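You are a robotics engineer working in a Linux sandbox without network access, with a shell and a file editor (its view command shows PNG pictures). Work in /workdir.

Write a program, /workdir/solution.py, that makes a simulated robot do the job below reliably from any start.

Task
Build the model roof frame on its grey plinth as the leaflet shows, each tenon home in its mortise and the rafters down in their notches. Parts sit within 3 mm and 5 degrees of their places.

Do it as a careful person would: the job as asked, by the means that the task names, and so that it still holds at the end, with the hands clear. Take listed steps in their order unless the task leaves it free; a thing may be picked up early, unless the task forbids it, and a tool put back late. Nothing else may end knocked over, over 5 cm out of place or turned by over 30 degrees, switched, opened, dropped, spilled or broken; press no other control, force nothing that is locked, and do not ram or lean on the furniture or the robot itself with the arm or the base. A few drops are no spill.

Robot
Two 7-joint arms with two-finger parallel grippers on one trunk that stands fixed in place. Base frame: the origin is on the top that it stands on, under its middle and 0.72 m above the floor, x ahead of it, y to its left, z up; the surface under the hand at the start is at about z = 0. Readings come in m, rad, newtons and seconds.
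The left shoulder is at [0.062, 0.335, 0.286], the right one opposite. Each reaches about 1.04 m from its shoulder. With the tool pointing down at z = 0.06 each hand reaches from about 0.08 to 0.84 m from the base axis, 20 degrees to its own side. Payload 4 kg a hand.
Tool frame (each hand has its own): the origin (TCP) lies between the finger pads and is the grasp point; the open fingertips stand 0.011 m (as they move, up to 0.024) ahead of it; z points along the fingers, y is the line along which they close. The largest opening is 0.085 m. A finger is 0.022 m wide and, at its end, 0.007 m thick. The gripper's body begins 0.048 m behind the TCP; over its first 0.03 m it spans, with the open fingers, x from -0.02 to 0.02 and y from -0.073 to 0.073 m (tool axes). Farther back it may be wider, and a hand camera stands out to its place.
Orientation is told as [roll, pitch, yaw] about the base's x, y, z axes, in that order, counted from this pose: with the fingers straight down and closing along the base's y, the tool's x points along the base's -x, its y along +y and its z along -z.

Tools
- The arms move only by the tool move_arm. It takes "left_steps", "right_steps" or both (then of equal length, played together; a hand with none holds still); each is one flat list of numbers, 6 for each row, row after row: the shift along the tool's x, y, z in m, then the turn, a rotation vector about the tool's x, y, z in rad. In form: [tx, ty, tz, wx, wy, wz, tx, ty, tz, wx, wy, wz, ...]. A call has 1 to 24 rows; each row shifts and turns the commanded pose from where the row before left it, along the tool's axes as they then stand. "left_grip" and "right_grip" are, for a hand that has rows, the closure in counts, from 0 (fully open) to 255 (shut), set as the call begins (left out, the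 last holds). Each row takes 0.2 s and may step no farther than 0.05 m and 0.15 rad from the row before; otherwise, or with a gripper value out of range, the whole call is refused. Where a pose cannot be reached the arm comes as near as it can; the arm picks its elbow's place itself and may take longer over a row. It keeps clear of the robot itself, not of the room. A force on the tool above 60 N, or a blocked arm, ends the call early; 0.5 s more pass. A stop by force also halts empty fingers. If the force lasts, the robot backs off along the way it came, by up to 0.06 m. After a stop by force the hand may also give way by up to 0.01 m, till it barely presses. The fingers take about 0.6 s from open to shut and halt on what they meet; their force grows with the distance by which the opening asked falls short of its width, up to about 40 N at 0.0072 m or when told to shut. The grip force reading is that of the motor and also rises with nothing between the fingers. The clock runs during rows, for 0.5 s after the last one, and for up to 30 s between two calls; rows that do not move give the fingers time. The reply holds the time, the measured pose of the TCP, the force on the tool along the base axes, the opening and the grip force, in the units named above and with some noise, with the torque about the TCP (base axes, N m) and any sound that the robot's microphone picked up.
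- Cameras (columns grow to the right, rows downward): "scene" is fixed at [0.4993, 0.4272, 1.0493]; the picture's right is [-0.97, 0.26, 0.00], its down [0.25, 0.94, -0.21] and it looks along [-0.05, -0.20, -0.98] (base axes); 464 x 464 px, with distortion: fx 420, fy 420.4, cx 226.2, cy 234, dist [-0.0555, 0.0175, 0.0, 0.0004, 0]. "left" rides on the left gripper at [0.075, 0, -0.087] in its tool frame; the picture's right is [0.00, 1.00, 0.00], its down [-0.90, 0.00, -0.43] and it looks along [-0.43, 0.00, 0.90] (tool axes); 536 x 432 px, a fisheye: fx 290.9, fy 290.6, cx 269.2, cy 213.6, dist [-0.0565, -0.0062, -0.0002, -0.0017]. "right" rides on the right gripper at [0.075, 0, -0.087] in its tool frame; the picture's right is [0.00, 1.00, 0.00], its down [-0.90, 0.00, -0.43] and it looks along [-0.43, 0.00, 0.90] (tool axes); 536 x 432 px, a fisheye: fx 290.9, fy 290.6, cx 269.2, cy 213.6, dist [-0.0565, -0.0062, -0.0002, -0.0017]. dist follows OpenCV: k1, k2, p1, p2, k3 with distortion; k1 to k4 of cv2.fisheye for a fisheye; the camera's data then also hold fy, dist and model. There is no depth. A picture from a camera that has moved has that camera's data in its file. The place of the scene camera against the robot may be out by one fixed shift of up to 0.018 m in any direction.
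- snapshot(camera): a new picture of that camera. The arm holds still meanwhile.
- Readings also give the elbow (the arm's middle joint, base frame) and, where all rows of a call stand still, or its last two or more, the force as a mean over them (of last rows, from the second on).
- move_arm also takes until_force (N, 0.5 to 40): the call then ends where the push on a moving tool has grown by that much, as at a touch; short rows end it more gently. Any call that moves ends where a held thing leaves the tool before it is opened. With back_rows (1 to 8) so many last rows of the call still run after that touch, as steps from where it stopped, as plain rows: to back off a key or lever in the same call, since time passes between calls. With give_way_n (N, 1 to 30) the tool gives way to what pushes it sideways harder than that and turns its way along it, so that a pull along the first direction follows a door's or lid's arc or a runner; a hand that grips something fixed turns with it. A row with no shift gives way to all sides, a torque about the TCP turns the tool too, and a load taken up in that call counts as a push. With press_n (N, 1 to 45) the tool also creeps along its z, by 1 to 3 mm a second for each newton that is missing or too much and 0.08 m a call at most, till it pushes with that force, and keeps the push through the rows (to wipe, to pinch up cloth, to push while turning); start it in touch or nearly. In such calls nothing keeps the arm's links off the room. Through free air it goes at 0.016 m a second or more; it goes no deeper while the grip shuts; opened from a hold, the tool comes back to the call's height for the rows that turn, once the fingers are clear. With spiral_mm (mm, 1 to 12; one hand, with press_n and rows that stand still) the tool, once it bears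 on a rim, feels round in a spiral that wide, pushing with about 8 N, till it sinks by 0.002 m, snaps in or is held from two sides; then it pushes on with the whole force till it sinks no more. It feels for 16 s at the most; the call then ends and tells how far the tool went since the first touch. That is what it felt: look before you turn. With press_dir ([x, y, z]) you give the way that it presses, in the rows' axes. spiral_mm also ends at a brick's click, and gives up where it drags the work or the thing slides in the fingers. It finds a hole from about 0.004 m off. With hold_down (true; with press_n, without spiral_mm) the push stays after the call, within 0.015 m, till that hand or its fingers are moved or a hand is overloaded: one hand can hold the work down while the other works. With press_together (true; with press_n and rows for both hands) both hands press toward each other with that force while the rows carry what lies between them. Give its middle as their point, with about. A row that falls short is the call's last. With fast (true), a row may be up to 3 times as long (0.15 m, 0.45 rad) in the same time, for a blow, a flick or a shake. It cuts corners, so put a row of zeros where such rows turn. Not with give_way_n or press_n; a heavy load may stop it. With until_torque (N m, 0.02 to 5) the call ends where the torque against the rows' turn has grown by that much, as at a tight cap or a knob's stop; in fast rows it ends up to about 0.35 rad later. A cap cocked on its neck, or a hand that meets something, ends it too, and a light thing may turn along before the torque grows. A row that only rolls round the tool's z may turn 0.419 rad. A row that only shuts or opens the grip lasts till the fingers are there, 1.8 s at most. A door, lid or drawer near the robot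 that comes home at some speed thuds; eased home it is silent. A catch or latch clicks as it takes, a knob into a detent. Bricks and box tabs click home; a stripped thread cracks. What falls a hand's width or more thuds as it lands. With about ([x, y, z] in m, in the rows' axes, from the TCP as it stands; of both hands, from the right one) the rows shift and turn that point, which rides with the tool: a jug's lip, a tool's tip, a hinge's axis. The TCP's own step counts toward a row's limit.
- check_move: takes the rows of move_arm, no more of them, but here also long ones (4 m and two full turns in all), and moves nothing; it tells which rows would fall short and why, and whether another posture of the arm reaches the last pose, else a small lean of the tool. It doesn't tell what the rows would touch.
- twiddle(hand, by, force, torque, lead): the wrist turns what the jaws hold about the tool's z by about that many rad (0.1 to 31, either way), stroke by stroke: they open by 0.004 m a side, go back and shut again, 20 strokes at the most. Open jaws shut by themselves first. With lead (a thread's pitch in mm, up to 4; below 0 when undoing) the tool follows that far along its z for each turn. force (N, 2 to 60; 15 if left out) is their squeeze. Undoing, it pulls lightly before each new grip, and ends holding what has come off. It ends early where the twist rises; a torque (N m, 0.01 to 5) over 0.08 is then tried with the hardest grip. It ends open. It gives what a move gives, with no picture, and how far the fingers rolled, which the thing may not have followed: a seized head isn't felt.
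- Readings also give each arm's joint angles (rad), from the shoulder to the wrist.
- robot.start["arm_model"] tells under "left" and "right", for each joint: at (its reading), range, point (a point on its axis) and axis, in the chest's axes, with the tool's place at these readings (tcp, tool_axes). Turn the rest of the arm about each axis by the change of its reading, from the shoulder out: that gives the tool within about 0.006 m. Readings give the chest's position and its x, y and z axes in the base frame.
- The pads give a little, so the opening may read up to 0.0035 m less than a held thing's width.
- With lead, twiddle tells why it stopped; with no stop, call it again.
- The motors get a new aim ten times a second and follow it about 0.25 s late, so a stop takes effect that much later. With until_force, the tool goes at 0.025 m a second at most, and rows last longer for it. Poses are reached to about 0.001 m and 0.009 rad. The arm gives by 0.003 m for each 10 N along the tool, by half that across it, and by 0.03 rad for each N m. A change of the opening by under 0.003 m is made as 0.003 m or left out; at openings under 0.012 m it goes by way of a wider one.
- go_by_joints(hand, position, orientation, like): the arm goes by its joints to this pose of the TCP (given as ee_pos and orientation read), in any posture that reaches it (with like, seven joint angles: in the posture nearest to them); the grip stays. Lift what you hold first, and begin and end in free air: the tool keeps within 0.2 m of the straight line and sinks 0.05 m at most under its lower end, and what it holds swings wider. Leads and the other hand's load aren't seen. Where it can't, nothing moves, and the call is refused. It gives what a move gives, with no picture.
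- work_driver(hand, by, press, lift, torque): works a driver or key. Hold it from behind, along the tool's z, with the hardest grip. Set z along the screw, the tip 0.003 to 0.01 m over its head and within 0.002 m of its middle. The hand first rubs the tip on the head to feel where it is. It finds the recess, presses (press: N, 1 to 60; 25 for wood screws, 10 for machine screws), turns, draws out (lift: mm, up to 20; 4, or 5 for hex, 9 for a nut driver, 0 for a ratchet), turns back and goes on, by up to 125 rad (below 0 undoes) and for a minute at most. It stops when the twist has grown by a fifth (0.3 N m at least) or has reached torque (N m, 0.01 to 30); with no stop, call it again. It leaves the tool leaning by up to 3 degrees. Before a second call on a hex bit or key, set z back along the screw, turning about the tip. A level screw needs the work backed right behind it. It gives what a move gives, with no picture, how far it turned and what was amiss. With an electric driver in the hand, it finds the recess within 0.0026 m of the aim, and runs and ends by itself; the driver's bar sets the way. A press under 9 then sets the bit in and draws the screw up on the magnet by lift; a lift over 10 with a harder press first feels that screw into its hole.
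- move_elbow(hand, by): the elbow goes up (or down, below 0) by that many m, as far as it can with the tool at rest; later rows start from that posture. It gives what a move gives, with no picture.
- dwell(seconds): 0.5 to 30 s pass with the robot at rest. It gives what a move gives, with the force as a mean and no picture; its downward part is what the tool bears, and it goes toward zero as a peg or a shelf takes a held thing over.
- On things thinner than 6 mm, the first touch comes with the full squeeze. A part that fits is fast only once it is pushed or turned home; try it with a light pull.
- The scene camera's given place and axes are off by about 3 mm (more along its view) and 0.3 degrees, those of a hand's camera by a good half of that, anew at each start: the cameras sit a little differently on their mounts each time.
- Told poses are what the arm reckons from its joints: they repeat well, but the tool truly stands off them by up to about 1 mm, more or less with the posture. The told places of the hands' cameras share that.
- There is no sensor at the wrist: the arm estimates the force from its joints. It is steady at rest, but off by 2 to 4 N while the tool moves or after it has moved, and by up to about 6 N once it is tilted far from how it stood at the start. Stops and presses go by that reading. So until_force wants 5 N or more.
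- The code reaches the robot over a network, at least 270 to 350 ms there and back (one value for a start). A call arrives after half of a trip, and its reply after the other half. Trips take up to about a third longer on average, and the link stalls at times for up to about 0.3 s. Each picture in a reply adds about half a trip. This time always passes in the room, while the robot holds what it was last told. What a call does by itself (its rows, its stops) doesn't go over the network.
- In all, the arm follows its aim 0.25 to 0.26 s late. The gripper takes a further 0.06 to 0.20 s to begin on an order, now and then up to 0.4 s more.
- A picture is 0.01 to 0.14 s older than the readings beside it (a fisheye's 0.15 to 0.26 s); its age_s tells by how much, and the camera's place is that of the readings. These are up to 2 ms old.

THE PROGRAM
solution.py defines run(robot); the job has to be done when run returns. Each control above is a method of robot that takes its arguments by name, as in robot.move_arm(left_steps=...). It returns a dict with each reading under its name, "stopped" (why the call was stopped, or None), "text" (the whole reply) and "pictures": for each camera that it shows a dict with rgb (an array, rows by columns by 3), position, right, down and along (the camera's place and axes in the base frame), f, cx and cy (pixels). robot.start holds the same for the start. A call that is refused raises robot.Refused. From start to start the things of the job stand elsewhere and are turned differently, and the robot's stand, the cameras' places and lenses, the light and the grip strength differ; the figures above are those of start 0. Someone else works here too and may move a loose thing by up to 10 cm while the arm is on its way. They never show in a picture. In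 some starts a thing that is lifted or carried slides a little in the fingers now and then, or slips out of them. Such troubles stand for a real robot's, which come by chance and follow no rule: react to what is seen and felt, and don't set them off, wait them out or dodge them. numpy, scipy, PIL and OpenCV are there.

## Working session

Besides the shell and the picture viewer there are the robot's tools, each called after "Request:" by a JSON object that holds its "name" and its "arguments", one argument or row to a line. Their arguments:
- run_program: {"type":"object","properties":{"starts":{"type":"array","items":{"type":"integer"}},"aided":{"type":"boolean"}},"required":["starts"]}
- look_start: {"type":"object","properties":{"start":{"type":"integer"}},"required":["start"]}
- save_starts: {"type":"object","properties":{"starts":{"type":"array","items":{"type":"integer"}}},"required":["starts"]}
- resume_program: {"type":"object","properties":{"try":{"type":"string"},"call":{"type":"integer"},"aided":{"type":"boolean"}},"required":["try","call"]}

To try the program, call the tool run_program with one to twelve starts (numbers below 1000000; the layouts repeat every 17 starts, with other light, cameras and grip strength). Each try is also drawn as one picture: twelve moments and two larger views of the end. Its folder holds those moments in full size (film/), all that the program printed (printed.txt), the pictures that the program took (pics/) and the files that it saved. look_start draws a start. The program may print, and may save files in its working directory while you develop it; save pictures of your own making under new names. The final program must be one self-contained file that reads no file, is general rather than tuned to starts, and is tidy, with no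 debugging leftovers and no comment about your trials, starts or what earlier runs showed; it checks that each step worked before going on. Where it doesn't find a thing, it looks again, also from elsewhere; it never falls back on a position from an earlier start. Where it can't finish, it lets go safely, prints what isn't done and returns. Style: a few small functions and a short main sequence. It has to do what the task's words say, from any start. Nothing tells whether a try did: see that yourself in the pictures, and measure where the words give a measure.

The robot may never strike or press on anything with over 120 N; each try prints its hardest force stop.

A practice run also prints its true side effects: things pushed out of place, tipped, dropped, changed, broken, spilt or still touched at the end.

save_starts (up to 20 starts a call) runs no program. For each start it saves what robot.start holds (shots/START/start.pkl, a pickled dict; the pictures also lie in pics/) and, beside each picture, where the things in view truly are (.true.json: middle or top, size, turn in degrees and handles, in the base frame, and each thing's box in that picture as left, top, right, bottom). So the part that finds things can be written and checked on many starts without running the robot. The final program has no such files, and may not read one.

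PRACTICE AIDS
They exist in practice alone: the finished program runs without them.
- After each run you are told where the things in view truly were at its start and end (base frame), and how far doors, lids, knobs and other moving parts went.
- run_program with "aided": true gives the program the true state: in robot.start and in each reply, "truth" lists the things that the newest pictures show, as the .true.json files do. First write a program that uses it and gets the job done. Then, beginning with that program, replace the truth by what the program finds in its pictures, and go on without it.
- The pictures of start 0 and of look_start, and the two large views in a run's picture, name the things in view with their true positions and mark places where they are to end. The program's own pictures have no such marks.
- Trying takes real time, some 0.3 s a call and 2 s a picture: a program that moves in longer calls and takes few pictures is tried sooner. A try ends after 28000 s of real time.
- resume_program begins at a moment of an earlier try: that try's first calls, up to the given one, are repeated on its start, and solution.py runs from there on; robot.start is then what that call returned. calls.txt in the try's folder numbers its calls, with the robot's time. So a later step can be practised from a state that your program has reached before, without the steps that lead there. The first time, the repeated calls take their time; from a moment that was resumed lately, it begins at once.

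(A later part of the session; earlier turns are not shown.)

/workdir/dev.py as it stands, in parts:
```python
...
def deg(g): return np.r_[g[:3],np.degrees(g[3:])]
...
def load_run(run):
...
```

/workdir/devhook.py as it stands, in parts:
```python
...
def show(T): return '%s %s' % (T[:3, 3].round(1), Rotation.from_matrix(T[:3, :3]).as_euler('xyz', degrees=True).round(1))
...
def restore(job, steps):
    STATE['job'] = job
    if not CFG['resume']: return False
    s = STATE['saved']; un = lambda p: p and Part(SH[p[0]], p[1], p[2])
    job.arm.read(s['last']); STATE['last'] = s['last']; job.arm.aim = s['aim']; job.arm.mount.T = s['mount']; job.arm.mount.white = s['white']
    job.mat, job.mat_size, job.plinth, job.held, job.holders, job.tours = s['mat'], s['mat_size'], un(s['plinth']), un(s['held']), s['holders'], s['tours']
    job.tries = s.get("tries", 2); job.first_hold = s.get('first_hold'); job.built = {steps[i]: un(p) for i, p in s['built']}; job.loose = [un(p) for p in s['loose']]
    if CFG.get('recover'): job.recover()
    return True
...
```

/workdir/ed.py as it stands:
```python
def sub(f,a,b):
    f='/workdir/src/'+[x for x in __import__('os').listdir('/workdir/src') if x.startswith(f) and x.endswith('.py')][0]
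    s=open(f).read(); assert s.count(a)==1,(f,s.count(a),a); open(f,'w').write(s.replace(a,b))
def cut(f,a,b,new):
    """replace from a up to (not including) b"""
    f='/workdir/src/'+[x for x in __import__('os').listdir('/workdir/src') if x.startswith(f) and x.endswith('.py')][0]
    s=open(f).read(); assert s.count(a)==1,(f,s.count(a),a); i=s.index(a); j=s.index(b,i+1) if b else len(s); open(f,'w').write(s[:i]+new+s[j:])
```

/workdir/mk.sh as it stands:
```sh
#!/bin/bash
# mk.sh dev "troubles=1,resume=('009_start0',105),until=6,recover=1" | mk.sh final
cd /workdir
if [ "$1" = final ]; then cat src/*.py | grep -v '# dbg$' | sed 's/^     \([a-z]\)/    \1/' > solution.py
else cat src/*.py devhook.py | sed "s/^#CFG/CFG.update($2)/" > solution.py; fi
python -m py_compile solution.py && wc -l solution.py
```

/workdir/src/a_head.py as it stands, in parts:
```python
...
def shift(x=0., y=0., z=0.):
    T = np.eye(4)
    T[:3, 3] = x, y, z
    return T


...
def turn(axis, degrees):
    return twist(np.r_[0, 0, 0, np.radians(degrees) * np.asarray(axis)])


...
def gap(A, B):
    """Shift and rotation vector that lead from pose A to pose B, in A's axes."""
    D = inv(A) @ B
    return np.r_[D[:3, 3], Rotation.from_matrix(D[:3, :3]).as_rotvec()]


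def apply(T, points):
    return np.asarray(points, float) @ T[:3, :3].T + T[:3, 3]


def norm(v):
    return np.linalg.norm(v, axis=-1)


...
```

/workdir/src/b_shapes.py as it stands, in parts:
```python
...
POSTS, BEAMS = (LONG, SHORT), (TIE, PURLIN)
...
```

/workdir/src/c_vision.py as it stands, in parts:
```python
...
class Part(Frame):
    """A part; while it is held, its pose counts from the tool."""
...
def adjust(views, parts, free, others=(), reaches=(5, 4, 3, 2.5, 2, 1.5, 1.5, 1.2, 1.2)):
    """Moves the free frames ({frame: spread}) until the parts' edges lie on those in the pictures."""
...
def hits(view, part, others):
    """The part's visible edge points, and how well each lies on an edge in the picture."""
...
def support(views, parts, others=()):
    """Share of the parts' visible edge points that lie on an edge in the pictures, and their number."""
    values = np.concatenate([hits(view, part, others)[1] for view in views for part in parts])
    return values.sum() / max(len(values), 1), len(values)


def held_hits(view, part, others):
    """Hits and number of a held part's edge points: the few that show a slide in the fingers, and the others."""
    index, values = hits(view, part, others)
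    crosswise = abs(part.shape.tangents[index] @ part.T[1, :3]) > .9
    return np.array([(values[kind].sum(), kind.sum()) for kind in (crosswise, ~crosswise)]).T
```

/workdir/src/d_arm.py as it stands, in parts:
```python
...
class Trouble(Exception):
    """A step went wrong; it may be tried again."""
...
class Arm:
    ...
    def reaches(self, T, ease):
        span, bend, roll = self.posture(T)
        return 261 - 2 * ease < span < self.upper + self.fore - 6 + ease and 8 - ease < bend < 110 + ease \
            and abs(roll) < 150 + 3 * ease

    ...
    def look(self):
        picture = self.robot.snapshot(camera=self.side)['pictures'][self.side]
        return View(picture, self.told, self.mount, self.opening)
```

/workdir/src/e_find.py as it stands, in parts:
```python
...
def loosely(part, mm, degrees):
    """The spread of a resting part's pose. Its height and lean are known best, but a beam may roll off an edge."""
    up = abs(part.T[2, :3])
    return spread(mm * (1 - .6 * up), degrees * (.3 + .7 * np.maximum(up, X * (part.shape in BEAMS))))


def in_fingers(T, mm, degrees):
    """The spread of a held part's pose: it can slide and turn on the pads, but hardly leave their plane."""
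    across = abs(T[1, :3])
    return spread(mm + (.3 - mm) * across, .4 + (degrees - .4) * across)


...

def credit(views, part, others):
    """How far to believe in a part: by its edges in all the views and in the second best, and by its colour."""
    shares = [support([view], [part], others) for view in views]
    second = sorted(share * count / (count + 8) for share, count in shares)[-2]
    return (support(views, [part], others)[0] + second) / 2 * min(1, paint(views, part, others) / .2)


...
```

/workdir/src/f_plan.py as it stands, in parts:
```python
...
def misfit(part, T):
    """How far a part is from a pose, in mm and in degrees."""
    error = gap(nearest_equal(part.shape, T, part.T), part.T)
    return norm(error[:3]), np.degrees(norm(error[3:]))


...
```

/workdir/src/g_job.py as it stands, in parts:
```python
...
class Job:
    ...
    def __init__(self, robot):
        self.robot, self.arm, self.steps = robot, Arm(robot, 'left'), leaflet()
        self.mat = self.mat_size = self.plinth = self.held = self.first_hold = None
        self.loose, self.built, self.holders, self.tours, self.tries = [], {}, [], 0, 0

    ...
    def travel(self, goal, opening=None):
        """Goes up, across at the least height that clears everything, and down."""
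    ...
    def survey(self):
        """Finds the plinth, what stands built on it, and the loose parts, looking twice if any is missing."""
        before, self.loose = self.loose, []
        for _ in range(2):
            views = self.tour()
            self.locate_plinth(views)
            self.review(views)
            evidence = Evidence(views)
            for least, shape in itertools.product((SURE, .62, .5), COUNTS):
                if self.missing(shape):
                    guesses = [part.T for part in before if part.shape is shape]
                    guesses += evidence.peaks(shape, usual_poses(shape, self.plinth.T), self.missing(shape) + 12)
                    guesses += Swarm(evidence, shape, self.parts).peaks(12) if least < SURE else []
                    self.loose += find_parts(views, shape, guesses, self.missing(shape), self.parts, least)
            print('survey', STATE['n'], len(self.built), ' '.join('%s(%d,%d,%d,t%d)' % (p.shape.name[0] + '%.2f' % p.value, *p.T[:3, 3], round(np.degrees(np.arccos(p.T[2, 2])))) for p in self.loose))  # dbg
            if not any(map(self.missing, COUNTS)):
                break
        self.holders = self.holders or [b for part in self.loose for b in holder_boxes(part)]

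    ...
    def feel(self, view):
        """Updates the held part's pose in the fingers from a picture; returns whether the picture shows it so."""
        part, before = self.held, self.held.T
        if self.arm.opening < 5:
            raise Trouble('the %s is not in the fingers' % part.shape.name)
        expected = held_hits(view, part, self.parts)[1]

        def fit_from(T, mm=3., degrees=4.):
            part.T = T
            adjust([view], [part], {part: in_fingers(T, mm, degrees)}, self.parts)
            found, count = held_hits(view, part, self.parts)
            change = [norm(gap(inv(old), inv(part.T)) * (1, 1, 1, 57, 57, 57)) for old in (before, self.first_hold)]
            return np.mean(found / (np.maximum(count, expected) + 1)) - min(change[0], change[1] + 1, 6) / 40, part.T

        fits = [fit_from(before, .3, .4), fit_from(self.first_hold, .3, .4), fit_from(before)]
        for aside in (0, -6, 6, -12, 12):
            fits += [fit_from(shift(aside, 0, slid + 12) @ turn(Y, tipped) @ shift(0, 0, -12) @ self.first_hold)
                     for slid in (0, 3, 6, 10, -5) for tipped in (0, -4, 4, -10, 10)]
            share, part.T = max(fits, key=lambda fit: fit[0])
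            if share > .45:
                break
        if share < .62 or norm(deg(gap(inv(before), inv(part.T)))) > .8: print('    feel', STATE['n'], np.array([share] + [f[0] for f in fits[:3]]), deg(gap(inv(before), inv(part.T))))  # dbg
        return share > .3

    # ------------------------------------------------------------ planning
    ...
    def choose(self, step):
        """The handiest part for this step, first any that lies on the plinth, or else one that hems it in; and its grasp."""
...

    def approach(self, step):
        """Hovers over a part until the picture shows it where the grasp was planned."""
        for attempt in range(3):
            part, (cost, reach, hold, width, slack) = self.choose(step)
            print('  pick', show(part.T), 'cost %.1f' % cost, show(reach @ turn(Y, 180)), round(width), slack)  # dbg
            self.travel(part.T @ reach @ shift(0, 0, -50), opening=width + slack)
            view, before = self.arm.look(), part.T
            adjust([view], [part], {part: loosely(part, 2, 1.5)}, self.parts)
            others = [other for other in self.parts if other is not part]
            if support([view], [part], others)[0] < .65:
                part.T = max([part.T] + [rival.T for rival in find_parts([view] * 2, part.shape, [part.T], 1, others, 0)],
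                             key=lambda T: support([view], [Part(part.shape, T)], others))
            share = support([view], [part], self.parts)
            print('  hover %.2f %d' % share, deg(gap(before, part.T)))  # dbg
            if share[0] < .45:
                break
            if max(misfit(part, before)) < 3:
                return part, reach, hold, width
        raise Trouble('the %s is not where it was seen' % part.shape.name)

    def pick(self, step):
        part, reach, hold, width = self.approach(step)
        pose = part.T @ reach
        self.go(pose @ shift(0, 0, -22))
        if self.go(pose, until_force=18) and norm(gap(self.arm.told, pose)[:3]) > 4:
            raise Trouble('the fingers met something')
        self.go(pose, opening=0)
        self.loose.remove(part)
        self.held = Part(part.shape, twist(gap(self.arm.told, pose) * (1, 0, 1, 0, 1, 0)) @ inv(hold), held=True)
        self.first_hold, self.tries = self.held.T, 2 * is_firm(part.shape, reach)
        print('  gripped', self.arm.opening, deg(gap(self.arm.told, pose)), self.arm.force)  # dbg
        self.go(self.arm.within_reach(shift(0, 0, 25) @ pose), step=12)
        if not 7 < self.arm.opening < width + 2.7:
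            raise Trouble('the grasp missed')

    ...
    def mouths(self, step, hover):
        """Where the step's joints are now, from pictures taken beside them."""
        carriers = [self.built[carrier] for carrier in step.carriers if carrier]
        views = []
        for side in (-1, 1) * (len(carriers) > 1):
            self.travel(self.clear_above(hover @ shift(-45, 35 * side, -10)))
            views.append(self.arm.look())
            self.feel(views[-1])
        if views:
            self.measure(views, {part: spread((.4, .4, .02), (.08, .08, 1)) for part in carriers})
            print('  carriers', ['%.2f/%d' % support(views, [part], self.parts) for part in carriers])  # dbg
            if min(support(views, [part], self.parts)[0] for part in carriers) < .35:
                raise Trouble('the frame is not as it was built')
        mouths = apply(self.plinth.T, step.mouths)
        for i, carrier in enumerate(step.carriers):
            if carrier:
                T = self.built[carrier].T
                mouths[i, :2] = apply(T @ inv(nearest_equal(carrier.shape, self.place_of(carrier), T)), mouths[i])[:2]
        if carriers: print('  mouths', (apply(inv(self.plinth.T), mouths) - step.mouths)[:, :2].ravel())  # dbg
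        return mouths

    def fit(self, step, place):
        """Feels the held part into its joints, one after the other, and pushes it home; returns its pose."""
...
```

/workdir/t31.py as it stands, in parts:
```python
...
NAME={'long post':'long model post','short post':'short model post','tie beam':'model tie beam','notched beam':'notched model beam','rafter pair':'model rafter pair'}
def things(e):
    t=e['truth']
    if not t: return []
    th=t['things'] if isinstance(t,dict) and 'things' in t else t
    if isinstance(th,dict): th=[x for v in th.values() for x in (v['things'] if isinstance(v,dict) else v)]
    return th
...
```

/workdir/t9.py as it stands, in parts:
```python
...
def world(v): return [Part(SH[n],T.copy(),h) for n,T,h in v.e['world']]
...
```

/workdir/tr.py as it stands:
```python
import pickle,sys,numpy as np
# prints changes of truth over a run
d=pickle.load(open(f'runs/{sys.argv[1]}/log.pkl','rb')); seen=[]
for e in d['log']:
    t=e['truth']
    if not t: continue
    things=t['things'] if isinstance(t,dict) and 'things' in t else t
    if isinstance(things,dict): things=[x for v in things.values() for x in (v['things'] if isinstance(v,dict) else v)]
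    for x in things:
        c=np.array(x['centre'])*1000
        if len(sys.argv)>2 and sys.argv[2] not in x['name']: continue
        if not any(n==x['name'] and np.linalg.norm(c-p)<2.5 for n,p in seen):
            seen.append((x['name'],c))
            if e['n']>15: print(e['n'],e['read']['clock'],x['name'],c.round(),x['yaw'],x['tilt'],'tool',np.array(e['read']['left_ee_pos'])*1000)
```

```bash
cd /workdir; cat > t35.py <<'EOF'
from t9 import *
import dev; dev.STATE={"n":0}
def classes(v,p,W):
    idx,val=hits(v,p,W); k=abs(p.shape.tangents[idx,0])>.5
    return val[k].sum()/(k.sum()+1), val[~k].sum()/((~k).sum()+1)
for run in sys.argv[1:]:
    d,arm,V=load_run(run)
    for v,nx in zip(V,V[1:]):
        if not v.e['world'] or not nx.e['world']: continue
        W,W2=world(v),world(nx)
        if W[-1].held or not W2[-1].held: continue
        h=W2[-1]
        if h.shape not in BEAMS: continue
        p=[p for p in W if p.shape is h.shape and not any(np.allclose(p.T,q.T) for q in W2)][0]
        arm.mount.T=v.e['mount']; T0=p.T.copy(); out=[]
        for s in (0,15,-25,40,-55,72,-90):
            p.T=T0@shift(s,0,0); adjust([v],[p],{p:loosely(p,2,1.5)},W); out.append('%.2f(%.2f %.2f)'%(support([v],[p],W)[0],*classes(v,p,W)))
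        print(run[4:],v.e['n'],h.shape.name[:3],*out); T0=h.T.copy(); out=[]
        for s in (0,15,-25,40,-55,72,-90):
            h.T=T0@shift(s,0,0); adjust([nx],[h],{h:in_fingers(h.T,3,4)},W2); f,c=held_hits(nx,h,W2); out.append('    (%.2f %.2f)'%tuple(f/(c+1))[::-1])
        print('      held     ',*out)
EOF
(python t35.py 017_start37 017_start25 > /tmp/o1 &  python t35.py 017_start24 016_start28  > /tmp/o2; wait); cat /tmp/o1 /tmp/o2
```

```text
start37 87 tie 1.00(0.99 0.97) 0.56(0.69 0.23) 0.54(0.65 0.30) 0.45(0.61 0.03) 0.55(0.68 0.30) 0.50(0.59 0.18) 0.39(0.46 0.22)
      held          (0.95 0.97)     (0.56 0.28)     (0.41 0.32)     (0.59 0.35)     (0.55 0.48)     (0.62 0.53)     (0.23 0.10)
start37 109 tie 1.00(0.99 0.98) 0.58(0.71 0.34) 0.51(0.65 0.27) 0.44(0.61 0.17) 0.65(0.68 0.51) 0.62(0.72 0.45) 0.34(0.41 0.11)
      held          (0.96 0.95)     (0.41 0.27)     (0.38 0.36)     (0.32 0.22)     (0.56 0.50)     (0.30 0.30)     (0.43 0.27)
start37 131 not 0.93(0.98 0.85) 0.55(0.79 0.23) 0.57(0.80 0.22) 0.57(0.78 0.29) 0.51(0.81 0.11) 0.72(0.89 0.53) 0.57(0.86 0.13)
      held          (0.98 0.74)     (0.60 0.15)     (0.66 0.13)     (0.58 0.16)     (0.58 0.18)     (0.64 0.43)     (0.73 0.05)
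start37 153 not 0.93(0.98 0.88) 0.40(0.59 0.25) 0.36(0.57 0.17) 0.44(0.63 0.28) 0.37(0.64 0.16) 0.56(0.77 0.44) 0.29(0.55 0.06)
      held          (0.91 0.88)     (0.56 0.09)     (0.65 0.07)     (0.65 0.02)     (0.66 0.14)     (0.74 0.44)     (0.72 0.13)
start37 165 not 0.99(0.98 0.99) 0.59(0.81 0.28) 0.53(0.75 0.19) 0.63(0.80 0.35) 0.57(0.86 0.13) 0.74(0.90 0.55) 0.51(0.77 0.06)
      held          (0.98 0.95)     (0.58 0.16)     (0.68 0.09)     (0.67 0.20)     (0.62 0.28)     (0.80 0.39)     (0.65 0.20)
start37 221 not 0.84(0.81 0.84) 0.51(0.67 0.34) 0.46(0.62 0.29) 0.44(0.62 0.23) 0.38(0.61 0.17) 0.56(0.55 0.57) 0.39(0.58 0.23)
      held          (0.40 0.05)     (0.32 0.05)     (0.49 0.20)     (0.21 0.20)     (0.18 0.37)     (0.20 0.42)     (0.00 0.16)
start37 235 not 0.69(0.93 0.37) 0.74(0.95 0.43) 0.50(0.73 0.24) 0.47(0.79 0.15) 0.56(0.70 0.34) 0.57(0.90 0.24) 0.56(0.78 0.26)
      held          (0.82 0.44)     (0.57 0.20)     (0.61 0.07)     (0.44 0.13)     (0.49 0.17)     (0.27 0.21)     (0.57 0.24)
start37 296 not 1.00(0.99 0.99) 0.64(0.83 0.37) 0.60(0.82 0.23) 0.64(0.83 0.33) 0.61(0.89 0.19) 0.77(0.91 0.61) 0.53(0.86 0.06)
      held          (0.98 0.95)     (0.62 0.17)     (0.65 0.07)     (0.68 0.20)     (0.67 0.30)     (0.75 0.51)     (0.64 0.21)
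start25 88 tie 1.00(0.99 0.97) 0.64(0.74 0.34) 0.63(0.75 0.31) 0.58(0.66 0.28) 0.60(0.71 0.41) 0.56(0.62 0.34) 0.45(0.50 0.33)
      held          (0.95 0.90)     (0.49 0.45)     (0.43 0.32)     (0.49 0.18)     (0.52 0.48)     (0.47 0.16)     (0.11 0.21)
start25 110 tie 1.00(0.99 0.97) 0.62(0.72 0.35) 0.57(0.66 0.33) 0.46(0.58 0.15) 0.65(0.65 0.60) 0.44(0.51 0.16) 0.52(0.63 0.25)
      held          (0.98 0.96)     (0.57 0.42)     (0.59 0.23)     (0.59 0.16)     (0.91 0.92)     (0.64 0.16)     (0.00 0.14)
start25 132 not 0.91(0.98 0.81) 0.57(0.84 0.22) 0.59(0.81 0.26) 0.60(0.78 0.33) 0.58(0.86 0.22) 0.68(0.85 0.49) 0.59(0.87 0.16)
      held          (0.98 0.88)     (0.61 0.20)     (0.64 0.09)     (0.61 0.15)     (0.58 0.09)     (0.75 0.48)     (0.74 0.16)
start25 154 not 0.98(0.99 0.96) 0.61(0.82 0.34) 0.55(0.79 0.21) 0.59(0.80 0.30) 0.57(0.83 0.24) 0.71(0.88 0.53) 0.53(0.82 0.10)
      held          (0.98 0.91)     (0.61 0.16)     (0.66 0.07)     (0.62 0.15)     (0.61 0.23)     (0.72 0.54)     (0.66 0.16)
start25 231 not 0.97(0.97 0.96) 0.68(0.83 0.42) 0.56(0.77 0.30) 0.49(0.71 0.22) 0.53(0.72 0.24) 0.62(0.64 0.58) 0.49(0.62 0.29)
      held          (0.90 0.89)     (0.30 0.67)     (0.26 0.70)     (0.33 0.63)     (0.20 0.57)     (0.50 0.56)     (0.14 0.54)
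start25 243 not 0.99(0.98 0.98) 0.60(0.79 0.34) 0.54(0.75 0.18) 0.57(0.75 0.29) 0.53(0.80 0.13) 0.74(0.87 0.59) 0.51(0.79 0.09)
      held          (0.98 0.93)     (0.60 0.15)     (0.62 0.07)     (0.66 0.14)     (0.57 0.15)     (0.75 0.48)     (0.67 0.13)
start24 90 tie 1.00(0.99 0.97) 0.53(0.69 0.19) 0.56(0.64 0.33) 0.38(0.55 0.08) 0.76(0.77 0.68) 0.40(0.44 0.29) 0.43(0.52 0.16)
      held          (0.97 0.95)     (0.61 0.25)     (0.60 0.24)     (0.39 0.07)     (0.81 0.55)     (0.13 0.26)     (0.58 0.34)
start24 112 tie 0.99(0.99 0.95) 0.55(0.71 0.28) 0.54(0.65 0.35) 0.51(0.69 0.20) 0.65(0.69 0.49) 0.56(0.71 0.29) 0.31(0.39 0.06)
      held          (0.98 0.97)     (0.47 0.27)     (0.45 0.28)     (0.45 0.19)     (0.61 0.63)     (0.49 0.28)     (0.38 0.28)
start24 134 not 0.95(0.99 0.89) 0.55(0.81 0.21) 0.57(0.82 0.20) 0.58(0.78 0.30) 0.50(0.84 0.07) 0.66(0.86 0.44) 0.59(0.88 0.21)
      held          (0.98 0.72)     (0.56 0.16)     (0.66 0.12)     (0.68 0.14)     (0.61 0.14)     (0.61 0.38)     (0.70 0.25)
start24 156 not 0.94(0.99 0.87) 0.61(0.85 0.27) 0.59(0.86 0.18) 0.59(0.82 0.29) 0.61(0.90 0.24) 0.67(0.88 0.44) 0.48(0.82 0.04)
      held          (0.96 0.85)     (0.56 0.16)     (0.70 0.07)     (0.65 0.21)     (0.60 0.21)     (0.65 0.38)     (0.62 0.23)
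start24 220 not 0.81(0.75 0.84) 0.45(0.57 0.33) 0.42(0.61 0.25) 0.37(0.54 0.20) 0.31(0.44 0.21) 0.45(0.47 0.41) 0.32(0.34 0.31)
      held          (0.61 0.66)     (0.11 0.21)     (0.33 0.14)     (0.23 0.31)     (0.28 0.30)     (0.24 0.49)     (0.67 0.24)
start24 233 not 0.95(0.97 0.90) 0.66(0.85 0.38) 0.51(0.78 0.18) 0.56(0.85 0.24) 0.56(0.75 0.25) 0.65(0.88 0.38) 0.54(0.78 0.18)
      held          (0.94 0.85)     (0.63 0.23)     (0.61 0.20)     (0.47 0.11)     (0.56 0.15)     (0.28 0.41)     (0.57 0.18)
start24 294 not 1.00(0.99 0.98) 0.60(0.88 0.24) 0.60(0.85 0.18) 0.63(0.84 0.28) 0.58(0.88 0.12) 0.75(0.91 0.56) 0.61(0.88 0.17)
      held          (0.94 0.83)     (0.52 0.16)     (0.59 0.05)     (0.59 0.12)     (0.55 0.12)     (0.73 0.35)     (0.64 0.15)
start28 92 tie 1.00(0.99 0.97) 0.56(0.72 0.23) 0.57(0.66 0.33) 0.40(0.59 0.07) 0.67(0.66 0.63) 0.45(0.52 0.30) 0.48(0.53 0.27)
      held          (0.98 0.84)     (0.60 0.22)     (0.58 0.39)     (0.38 0.15)     (0.83 0.56)     (0.00 0.09)     (0.61 0.22)
start28 115 tie 0.97(0.99 0.89) 0.54(0.74 0.18) 0.66(0.78 0.41) 0.41(0.59 0.05) 0.78(0.98 0.46) 0.33(0.41 0.11) 0.62(0.78 0.42)
      held          (0.94 0.91)     (0.24 0.45)     (0.02 0.45)     (0.16 0.15)     (0.67 0.22)     (0.05 0.20)     (0.00 0.82)
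start28 127 tie 0.99(0.99 0.95) 0.66(0.74 0.36) 0.62(0.69 0.48) 0.44(0.56 0.11) 0.66(0.75 0.45) 0.43(0.52 0.13) 0.46(0.57 0.28)
      held          (0.90 0.92)     (0.55 0.21)     (0.25 0.40)     (0.36 0.15)     (0.86 0.41)     (0.35 0.24)     (0.12 0.15)
start28 149 not 0.99(0.99 0.98) 0.61(0.86 0.28) 0.56(0.77 0.22) 0.62(0.83 0.32) 0.48(0.79 0.09) 0.72(0.92 0.52) 0.54(0.83 0.09)
      held          (0.98 0.88)     (0.56 0.18)     (0.65 0.18)     (0.56 0.17)     (0.65 0.15)     (0.75 0.40)     (0.66 0.22)
start28 171 not 0.99(0.99 0.97) 0.63(0.86 0.31) 0.60(0.84 0.25) 0.59(0.85 0.24) 0.50(0.83 0.08) 0.72(0.91 0.52) 0.52(0.82 0.08)
      held          (0.98 0.89)     (0.55 0.17)     (0.67 0.12)     (0.63 0.16)     (0.58 0.14)     (0.70 0.46)     (0.62 0.07)
start28 225 not 0.97(0.95 0.96) 0.61(0.76 0.37) 0.60(0.85 0.18) 0.54(0.76 0.20) 0.58(0.83 0.19) 0.75(0.84 0.59) 0.64(0.87 0.12)
      held          (0.92 0.64)     (0.69 0.23)     (0.68 0.22)     (0.68 0.23)     (0.74 0.07)     (0.77 0.30)     (0.60 0.19)
```

```bash
cd /workdir; grep -h hover runs/01[67]_*/debug.txt | awk '{print $2}' | sort | head -40 | tr '\n' ' '; grep -h hover runs/01[67]_*/debug.txt | wc -l; cat > /tmp/e8.py <<'EOF'
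from ed import *
cut('g', '    def approach(self', '    def pick(self', '''    def approach(self, step):
        """Hovers over a part until the picture shows it where the grasp was planned."""
        for attempt in range(4):
            part, (cost, reach, hold, width, slack) = self.choose(step)
            print('  pick', show(part.T), 'cost %.1f' % cost, show(reach @ turn(Y, 180)), round(width), slack)  # dbg
            self.travel(part.T @ reach @ shift(0, 0, -50), opening=width + slack)
            before = part.T
            share, part.T = refit(self.arm.look(), part, [other for other in self.parts if other is not part])
            print('  hover %.2f' % share, deg(gap(before, part.T)))  # dbg
            if share < (.45 if self.fresh else .75):
                break
            if max(misfit(part, before)) < 3 and self.arm.reaches(part.T @ reach, 2):
                return part, reach, hold, width
        raise Trouble('the %s is not where it was seen' % part.shape.name)

''')
sub('g', "        pose = part.T @ reach\n", "        pose, self.fresh = part.T @ reach, False\n")
sub('g', "        before, self.loose = self.loose, []\n", "        before, self.loose, self.fresh = self.loose, [], True\n")
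sub('g', "self.tours, self.tries = [], {}, [], 0, 0", "self.tours, self.tries, self.fresh = [], {}, [], 0, 0, False")
sub('e', 'def credit(views', '''def refit(view, part, others):
    """How well a loose part matches one picture, and its pose there; it may have shifted or rolled a little."""
    def fit_from(T):
        rival = Part(part.shape, T)
        adjust([view], [rival], {rival: loosely(rival, 2, 1.5)}, others)
        share, count = support([view], [rival], others)
        return share * count / (count + 2), rival.T

    best = fit_from(part.T)
    if best[0] > .8:
        return best
    rolls = range(0, 360, 90) if part.shape in BEAMS else [0]
    rival = max((fit_from(shift(x, y) @ part.T @ turn(X, roll)) for roll in rolls for x in range(-15, 16, 5) for y in range(-15, 16, 5)),
                key=lambda fit: fit[0])
    return rival if rival[0] > best[0] + .1 else best


def credit(views''')
sub('g', "            if min(support(views, [part], self.parts)[0] for part in carriers) < .35:", "            if any(share < .4 and count > 20 for share, count in (support(views, [part], self.parts) for part in carriers)):")
sub('g', "return share > .3\n", "return share > .42\n")
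EOF
python /tmp/e8.py; cat > t36.py <<'EOF'
from t31 import *
for run,ns in (('017_start52',(123,126,129)),('017_start37',(235,)),('017_start25',(208,)),('016_start35',(209,))):
    d,arm,V=load_run(run)
    for v in V:
        if not v.e['world'] or not any(abs(v.e['n']-n)<=1 for n in ns): continue
        W=world(v); arm.mount.T=v.e['mount']
        if W[-1].held: continue
        p=min(W[1:],key=lambda p:norm(p.T[:3,3]-apply(v.T,(0,0,60)))); t=time.time()
        s,T=refit(v,p,[q for q in W if q is not p])
        x=min([x for x in things(v.e) if x['name']==NAME[p.shape.name]],key=lambda x:norm(np.array(x['centre'])*1000-T[:3,3]))
        print(run,v.e['n'],show(p.T),'->%.2f'%s,show(T),np.array(x['centre'])*1000,x['tilt'],'%.1fs'%(time.time()-t))
EOF
python t36.py
```

```text
0.37 0.61 0.63 0.64 0.66 0.66 0.67 0.69 0.69 0.69 0.70 0.70 0.70 0.71 0.71 0.73 0.73 0.74 0.74 0.74 0.74 0.74 0.75 0.75 0.76 0.76 0.76 0.77 0.77 0.77 0.78 0.78 0.79 0.79 0.79 0.80 0.80 0.81 0.81 0.81 133
017_start52 124 [716.   259.12  17.  ] [ 0.    0.   89.42] ->0.94 [730.34 257.89  17.81] [89.96  0.12 91.07] [730. 258.  18.] 90 2.9s
017_start52 127 [716.96 258.77  14.79] [-88.35  -1.21  89.02] ->0.94 [730.59 258.85  14.7 ] [-88.65  -1.19  91.26] [730. 258.  18.] 90 2.8s
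017_start52 129 [717.89 258.63  15.73] [-5.6  -0.64 89.11] ->0.82 [732.09 255.82  15.25] [84.27 -0.47 91.32] [730. 258.  18.] 90 3.0s
017_start37 235 [700. 218.  17.] [ 0.  0. 90.] ->0.98 [700.11 223.44  17.55] [-0.05 -0.2  89.89] [700. 223.  17.] 0 4.0s
017_start25 208 [847.38 177.4   11.82] [ 4.04  1.2  63.85] ->0.60 [846.72 177.37  13.85] [ 5.23  2.15 64.43] [846. 178.  14.] 5 4.8s
016_start35 209 [820.05 224.29  17.68] [ 0.06 -0.03 87.41] ->0.53 [806.01 213.7   17.69] [-90.94  -0.01  88.3 ] [864. 224.  17.] 0 4.7s
```

```bash
cd /workdir; awk '/^STEP/{n=$3} /hover/{if ($2<.8) print n,$2}' runs/01[67]_*/debug.txt | sort | awk '{a[$1]=a[$1]" "$2} END{for(k in a) print k,a[k]}'; cat > /tmp/e9.py <<'EOF'
from ed import *
sub('e', "return rival if rival[0] > best[0] + .1 else best", "return rival if rival[0] > max(best[0] + .1, .7) else best")
sub('g', "if share < (.45 if self.fresh else .75):", "if share < (.75 if part.shape in BEAMS and not self.fresh else .48):")
EOF
python /tmp/e9.py; sed -i 's/job.tries = s.get("tries", 2)/job.tries = s.get("tries", 2); job.fresh = True/' devhook.py; ./mk.sh dev "troubles=8,drops={1:5,6:7,8:9,11:6}"
```

```text
notched  0.37 0.66 0.69 0.76 0.78
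tie  0.61 0.63 0.71 0.73
short  0.69 0.75 0.76 0.77 0.77 0.79
long  0.64 0.66 0.67 0.69 0.70 0.70 0.70 0.71 0.73 0.74 0.74 0.74 0.74 0.74 0.75 0.76 0.77 0.78 0.79 0.79
1525 solution.py
```

Request:
{"name": "run_program", "arguments": {
  "starts": [21,23],
  "aided": true
}}

```text
start 21: the program ran to its end; ended at 530 s after 192 calls; force stops 0; side effects: roof post3 is still touched; picture: runs/018_start21/film.png
truly, at the start (base frame, m): model plinth middle [0.487, 0.175, 0.02], turned 177.0 degrees; long model post middle [0.287, 0.286, 0.067], turned 177.0 degrees; long model post middle [0.239, 0.288, 0.067], turned 177.0 degrees; long model post middle [0.191, 0.291, 0.067], turned 177.0 degrees; long model post middle [0.289, 0.334, 0.067], turned 177.0 degrees; model tie beam middle [0.587, 0.327, 0.017], turned -86.0 degrees; short model post middle [0.241, 0.336, 0.048], turned 177.0 degrees; model tie beam middle [0.421, 0.371, 0.009], turned -93.0 degrees; short model post middle [0.193, 0.339, 0.048], turned 177.0 degrees; notched model beam middle [0.703, 0.24, 0.017], turned 90.0 degrees; notched model beam middle [0.74, 0.188, 0.017], turned -93.0 degrees; notched model beam middle [0.887, 0.15, 0.008], turned 68.0 degrees; model rafter pair middle [0.303, 0.156, 0.067], turned 177.0 degrees; model rafter pair middle [0.257, 0.158, 0.067], turned 177.0 degrees; model rafter pair middle [0.212, 0.161, 0.067], turned 177.0 degrees; model rafter pair middle [0.166, 0.163, 0.067], turned 177.0 degrees
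truly, at the end (base frame, m): model plinth middle [0.487, 0.175, 0.02], turned 177.0 degrees; long model post middle [0.574, 0.226, 0.076], turned 177.0 degrees; long model post middle [0.239, 0.288, 0.067], turned 177.0 degrees; long model post middle [0.191, 0.291, 0.067], turned 177.0 degrees; long model post middle [0.316, 0.148, 0.195], turned 132.0 degrees; model tie beam middle [0.587, 0.327, 0.017], turned -86.0 degrees; short model post middle [0.241, 0.336, 0.048], turned 177.0 degrees; model tie beam middle [0.421, 0.371, 0.009], turned -93.0 degrees; short model post middle [0.193, 0.339, 0.048], turned 177.0 degrees; notched model beam middle [0.703, 0.24, 0.017], turned 90.0 degrees; notched model beam middle [0.741, 0.188, 0.017], turned -93.0 degrees; notched model beam middle [0.887, 0.15, 0.008], turned 68.0 degrees; model rafter pair middle [0.303, 0.156, 0.067], turned 177.0 degrees; model rafter pair middle [0.258, 0.158, 0.067], turned 177.0 degrees; model rafter pair middle [0.212, 0.161, 0.067], turned 177.0 degrees; model rafter pair middle [0.166, 0.163, 0.067], turned 177.0 degrees
Trouble: emulated slip at [0.289, 0.3342, 0.1369]
Trouble: the long post has slid in the fingers
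Trouble: the long post cannot be brought anywhere as it is held
Trouble: the long post cannot be brought anywhere as it is held
Trouble: the long post cannot be brought anywhere as it is held
Trouble: the long post cannot be brought anywhere as it is held
aborted
real 1105 cpu 361 calls 192 pics 81

start 23: the program ran to its end; ended at 496 s after 189 calls; force stops 0; side effects: roof post3 is still touched; picture: runs/018_start23/film.png
truly, at the start (base frame, m): model plinth middle [0.53, 0.185, 0.02], turned 180.0 degrees; long model post middle [0.325, 0.286, 0.067], turned 180.0 degrees; long model post middle [0.277, 0.286, 0.067], turned 180.0 degrees; long model post middle [0.229, 0.286, 0.067], turned 180.0 degrees; long model post middle [0.325, 0.334, 0.067], turned 180.0 degrees; model tie beam middle [0.62, 0.322, 0.017], turned -90.0 degrees; short model post middle [0.277, 0.334, 0.048], turned 180.0 degrees; model tie beam middle [0.546, 0.384, 0.009], turned -178.0 degrees; short model post middle [0.229, 0.334, 0.048], turned 180.0 degrees; notched model beam middle [0.714, 0.156, 0.017], turned 80.0 degrees; notched model beam middle [0.783, 0.21, 0.017], turned -90.0 degrees; notched model beam middle [0.856, 0.169, 0.017], turned -82.0 degrees; model rafter pair middle [0.348, 0.157, 0.067], turned 180.0 degrees; model rafter pair middle [0.302, 0.157, 0.067], turned 180.0 degrees; model rafter pair middle [0.256, 0.157, 0.067], turned 180.0 degrees; model rafter pair middle [0.21, 0.157, 0.067], turned 180.0 degrees
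truly, at the end (base frame, m): model plinth middle [0.53, 0.185, 0.02], turned 180.0 degrees; long model post middle [0.615, 0.24, 0.076], turned 180.0 degrees; long model post middle [0.277, 0.286, 0.067], turned 180.0 degrees; long model post middle [0.229, 0.286, 0.067], turned 180.0 degrees; long model post middle [0.36, 0.171, 0.181], turned -135.0 degrees; model tie beam middle [0.62, 0.322, 0.017], turned -90.0 degrees; short model post middle [0.277, 0.334, 0.048], turned 180.0 degrees; model tie beam middle [0.546, 0.384, 0.009], turned -178.0 degrees; short model post middle [0.229, 0.334, 0.048], turned 180.0 degrees; notched model beam middle [0.714, 0.156, 0.017], turned 80.0 degrees; notched model beam middle [0.783, 0.21, 0.017], turned -90.0 degrees; notched model beam middle [0.856, 0.169, 0.017], turned -82.0 degrees; model rafter pair middle [0.348, 0.157, 0.067], turned 180.0 degrees; model rafter pair middle [0.302, 0.157, 0.067], turned 180.0 degrees; model rafter pair middle [0.256, 0.157, 0.067], turned 180.0 degrees; model rafter pair middle [0.21, 0.157, 0.067], turned 180.0 degrees
Trouble: emulated slip at [0.327, 0.3336, 0.1383]
Trouble: the long post cannot be brought anywhere as it is held
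Trouble: the long post has slid in the fingers
Trouble: the long post cannot be brought anywhere as it is held
Trouble: the long post cannot be brought anywhere as it is held
Trouble: the long post cannot be brought anywhere as it is held
aborted
real 1032 cpu 289 calls 189 pics 81
```

```bash
cd /workdir; for s in 21 23; do echo == $s; sed -n '/STEP 1 /,$p' runs/018_start$s/debug.txt | grep -v seated | cut -c1-200 | head -42; python tr.py 018_start$s long | sed -n '5,14p'; done
```

```text
== 21
STEP 1 long post call 36 clock 87.2 real 164
  pick [288.6 334.1  66.6] [ -0.6   0.2 -93.8] cost 0.0 [-0.   0.  30.5] [ 0. -0.  0.] 18 12
  hover 0.63 [-0.16  0.19  0.    0.26 -0.28 -0.16]
  gripped 18.1 [ 0.45 -0.02  0.83  0.46 -0.08  0.19] [1.  0.9 0.6]
  destination 0.0 [568.6 115.9  76.4] [-0.  -0.1 87.2] hold [ 0.1 -0.3 31. ] [-0.   0.4  0.1]
Trouble: emulated slip at [0.289, 0.3342, 0.1369]
STEP 1 long post call 46 clock 105.8 real 187
survey 65 1 r0.82(211,160,67,t0) r0.80(303,155,67,t0) r0.79(257,158,67,t0) r0.70(164,162,67,t0) l0.72(238,288,66,t1) n0.92(702,239,17,t0) n0.87(740,188,17,t0) n0.86(886,150,8,t1) t0.91(587,327,17,t1) 
STEP 1 long post call 65 clock 132.9 real 277
    feel 66 [0.51 0.49 0.39 0.51] [ 0.52  0.17 -0.55 -0.43 -0.13  0.09]
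  destination 0.0 [568.6 116.1  76.5] [ 0.  -0.1 87.2] hold [-0.4 -0.1 31.6] [ 0.4  0.3 -0. ]
    feel 68 [0.29 0.1  0.15 0.11] [-10.28  -0.16  -5.53   0.19  -5.49  -0.01]
Trouble: the long post has slid in the fingers
STEP 1 long post call 68 clock 170.2 real 319
  elbow 44.47356136244491 [ -2.  46. -57.  62.  36.  89.  47.]
  elbow 6.373561362444889 [ 11.  37. -24.  63.  14.  83.  61.] [-0.25  0.03  0.49  0.15 -0.07  0.05]
survey 88 1 r0.86(256,157,67,t0) r0.84(303,155,67,t0) r0.79(165,161,67,t0) r0.79(210,160,67,t0) l0.80(190,290,67,t0) l0.77(238,288,66,t0) n0.93(740,187,17,t1) n0.92(702,239,17,t0) n0.88(886,150,7,t1) 
STEP 1 long post call 88 clock 208.4 real 401
    feel 89 [0.37 0.17 0.23 0.14] [-4.23  0.04 12.41 -0.09 10.89 -0.05]
Trouble: the long post cannot be brought anywhere as it is held
STEP 1 long post call 89 clock 208.4 real 421
survey 108 1 r0.82(302,156,67,t0) r0.82(257,158,67,t0) r0.80(210,160,67,t0) l0.76(189,290,66,t0) l0.71(238,288,66,t1) n0.93(740,187,16,t0) n0.92(702,239,16,t1) n0.87(887,149,7,t1) t0.93(587,327,17,t1)
STEP 1 long post call 108 clock 253.4 real 523
    feel 109 [0.46 0.43 0.31 0.43] [-0.45 -0.   -0.08 -0.07 -0.52  0.03]
Trouble: the long post cannot be brought anywhere as it is held
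STEP 1 long post call 109 clock 253.4 real 561
  elbow 37.288670634373034 [ -4.  52. -51.  50.  38.  92.  50.]
  elbow 7.688670634373125 [  5.  46. -23.  50.  16.  86.  61.] [-0.27 -0.49 -0.3   0.07 -0.15 -0.13]
survey 129 1 r0.82(302,155,67,t0) r0.81(256,158,66,t0) r0.79(210,160,67,t0) r0.76(164,162,67,t0) l0.76(190,290,67,t0) l0.73(238,288,68,t0) n0.90(702,239,17,t0) n0.88(886,150,8,t1) n0.86(740,187,17,t0)
STEP 1 long post call 129 clock 317.2 real 642
    feel 130 [0.45 0.36 0.28 0.34] [ 0.33 -0.02  0.22  0.06  0.52 -0.01]
Trouble: the long post cannot be brought anywhere as it is held
STEP 1 long post call 130 clock 317.2 real 690
survey 149 1 r0.84(257,157,67,t0) r0.82(303,155,67,t0) r0.78(210,160,67,t0) l0.77(190,290,67,t0) l0.76(238,288,67,t0) n0.94(740,187,17,t1) n0.92(703,239,16,t1) n0.88(887,149,8,t1) t0.81(587,327,17,t0)
STEP 1 long post call 149 clock 378.2 real 799
    feel 150 [0.43 0.41 0.27 0.42] [-0.48 -0.04  0.05  0.1  -0.52 -0.02]
Trouble: the long post cannot be brought anywhere as it is held
STEP 1 long post call 150 clock 378.2 real 840
  elbow 28.141521024122085 [ -4.  52. -44.  44.  34.  92.  58.]
  elbow 7.041521024122176 [  2.  49. -23.  45.  17.  89.  65.] [ 0.1   0.41 -0.11 -0.13  0.15 -0.09]
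survey 170 1 r0.82(303,155,67,t0) r0.81(257,157,67,t0) r0.78(210,160,67,t0) r0.73(164,162,67,t1) l0.78(190,290,66,t0) n0.92(703,239,17,t0) n0.91(740,187,17,t0) n0.89(887,149,8,t1) t0.91(587,327,17,t0)
STEP 1 long post call 170 clock 442.6 real 937
43 99.6 long model post [289. 334.  91.] 175.0 0 tool [289.  334.1 122. ]
51 110.9 long model post [364. 361. 187.] 176.0 0 tool [364.  360.6 257. ]
53 113.0 long model post [272. 251. 188.] 177.0 0 tool [272.  250.6 258. ]
55 116.0 long model post [487. 249. 188.] 177.0 0 tool [487.  249.1 258.6]
57 118.4 long model post [676. 219. 187.] 177.0 0 tool [675.6 220.  256.8]
59 124.7 long model post [657. 210. 187.] 7.0 0 tool [657.3 210.1 256.7]
61 127.0 long model post [458. 241. 187.] 7.0 1 tool [457.6 240.9 257.4]
63 130.5 long model post [310. 289. 188.] 87.0 1 tool [309.6 288.9 257.4]
65 132.9 long model post [314. 199. 187.] 132.0 1 tool [315.1 197.8 257.6]
68 170.2 long model post [561. 117.  86.] -3.0 12 tool [569.  112.6 144.7]
== 23
STEP 1 long post call 36 clock 88.8 real 198
  pick [324.3 334.4  68.5] [ 0.4 -0.5 88.7] cost 2.0 [-0.  -3.1 30.2] [  0. -10.  90.] 18 12
  hover 0.71 [-0.26  0.53 -0.19  0.06  0.42  0.49]
  gripped 18.0 [ 0.01  0.21 -0.19  0.25 -0.09  0.01] [-0.9 -1.5  1. ]
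  destination 0.0 [613.9 130.6  76.4] [-0.1  0.2 -0.1] hold [ 0.1 -3.3 29.9] [  0.2 -10.   90. ]
Trouble: emulated slip at [0.327, 0.3336, 0.1383]
STEP 1 long post call 46 clock 107.3 real 224
survey 65 1 r0.81(346,156,67,t0) r0.78(300,156,67,t0) r0.77(254,156,67,t0) r0.77(208,156,66,t0) l0.74(275,285,67,t0) l0.72(227,285,67,t0) n0.94(713,155,17,t1) n0.89(782,209,16,t1) n0.86(855,168,17,t1)
STEP 1 long post call 65 clock 138.7 real 303
    feel 66 [0.36 0.27 0.27 0.23] [ -4.32   0.08 -11.6    0.05   0.6    0.02]
Trouble: the long post cannot be brought anywhere as it is held
STEP 1 long post call 66 clock 138.7 real 337
survey 85 1 r0.84(301,157,67,t0) r0.79(255,157,67,t0) r0.78(209,157,67,t0) r0.78(347,157,67,t0) l0.78(227,286,67,t0) l0.73(275,286,67,t0) n0.93(713,156,17,t1) n0.92(782,210,17,t2) n0.87(855,169,17,t1)
STEP 1 long post call 85 clock 201.6 real 410
    feel 86 [0.45 0.43 0.23 0.42] [ 2.93  0.11  8.74 -0.04  0.4   0.03]
  destination 0.0 [614.2 130.5  76.9] [-0.1 -0.1 -0. ] hold [-0.1 -2.5 33. ] [ 0.2 -9.  89.9]
    feel 88 [0.27 0.25 0.04 0.24] [-10.13  -0.13  -1.04   0.18 -10.21  -0.16]
Trouble: the long post has slid in the fingers
STEP 1 long post call 88 clock 225.5 real 446
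  elbow 29.97134632346365 [  8.  51. -48.  47.  42.  99.  49.]
  elbow 8.97134632346365 [ 14.  47. -27.  47.  27.  95.  57.] [ 0.21 -0.49 -0.07  0.04 -0.08  0.21]
survey 108 1 r0.79(300,157,67,t0) r0.78(346,157,67,t0) r0.78(254,157,67,t0) r0.74(207,157,66,t1) l0.77(227,286,67,t1) l0.76(275,286,66,t1) n0.93(713,156,16,t1) n0.92(782,210,16,t2) n0.86(855,169,16,t1
STEP 1 long post call 108 clock 263.9 real 538
    feel 109 [0.38 0.35 0.13 0.38] [-0.38 -0.53  0.92 -0.28  0.87  0.01]
Trouble: the long post cannot be brought anywhere as it is held
STEP 1 long post call 109 clock 263.9 real 564
survey 128 1 r0.81(347,157,67,t0) r0.79(255,157,68,t0) r0.78(301,157,67,t0) r0.78(209,157,67,t0) l0.78(276,286,67,t0) l0.76(228,286,67,t0) n0.94(713,156,17,t1) n0.92(782,210,17,t1) n0.89(855,169,16,t1
STEP 1 long post call 128 clock 313.4 real 637
    feel 129 [0.29 0.29 0.11 0.29] [ 0.02 -0.07 -0.03 -0.11  0.02 -0.01]
Trouble: the long post cannot be brought anywhere as it is held
STEP 1 long post call 129 clock 313.4 real 671
survey 148 1 r0.81(301,157,67,t0) r0.79(346,157,67,t0) r0.75(209,157,68,t0) r0.75(255,157,68,t0) l0.78(228,286,68,t1) l0.73(276,286,68,t0) n0.94(713,156,16,t2) n0.93(782,210,16,t2) n0.86(855,169,16,t1
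STEP 1 long post call 148 clock 365.0 real 748
    feel 149 [0.31 0.31 0.02 0.31] [-0.26 -0.11  0.44 -0.12  0.42  0.01]
Trouble: the long post cannot be brought anywhere as it is held
STEP 1 long post call 149 clock 365.0 real 776
survey 168 1 r0.81(346,157,67,t0) r0.78(300,157,67,t0) r0.76(254,157,67,t0) r0.75(208,157,67,t1) l0.76(275,285,66,t0) l0.75(228,286,67,t0) n0.93(713,156,16,t1) n0.92(782,210,16,t2) n0.85(855,169,16,t0
STEP 1 long post call 168 clock 415.6 real 874
    feel 169 [0.44 0.44 0.1  0.41] [ 0.02  0.12  0.09 -0.16  0.19  0.06]
Trouble: the long post cannot be brought anywhere as it is held
STEP 1 long post call 169 clock 415.6 real 921
survey 188 1 r0.82(300,157,67,t0) r0.81(255,157,67,t0) r0.79(346,157,67,t0) r0.76(209,157,67,t0) l0.79(229,286,69,t1) l0.71(276,286,68,t0) n0.94(713,156,17,t1) n0.91(782,210,17,t2) n0.87(855,169,17,t1
43 101.4 long model post [325. 334.  92.] 179.0 1 tool [327.5 333.9 123.6]
51 115.1 long model post [389. 382. 185.] -90.0 11 tool [388.3 371.4 255.6]
53 117.4 long model post [303. 266. 185.] -90.0 11 tool [301.9 256.2 255.6]
55 120.5 long model post [518. 276. 186.] -90.0 11 tool [517.1 266.2 257.3]
57 123.0 long model post [708. 255. 186.] -90.0 11 tool [708.5 245.3 256.9]
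59 128.8 long model post [690. 225. 185.] 100.0 11 tool [687.5 235.9 255.8]
61 131.9 long model post [492. 246. 185.] 100.0 11 tool [489.6 256.2 256.3]
63 135.4 long model post [349. 297. 185.] 180.0 11 tool [338.2 296.5 255.9]
65 138.7 long model post [355. 214. 185.] -135.0 11 tool [347.  207.  256.1]
71 177.8 long model post [413. 331. 197.] -90.0 11 tool [412.2 320.4 268.4]
```

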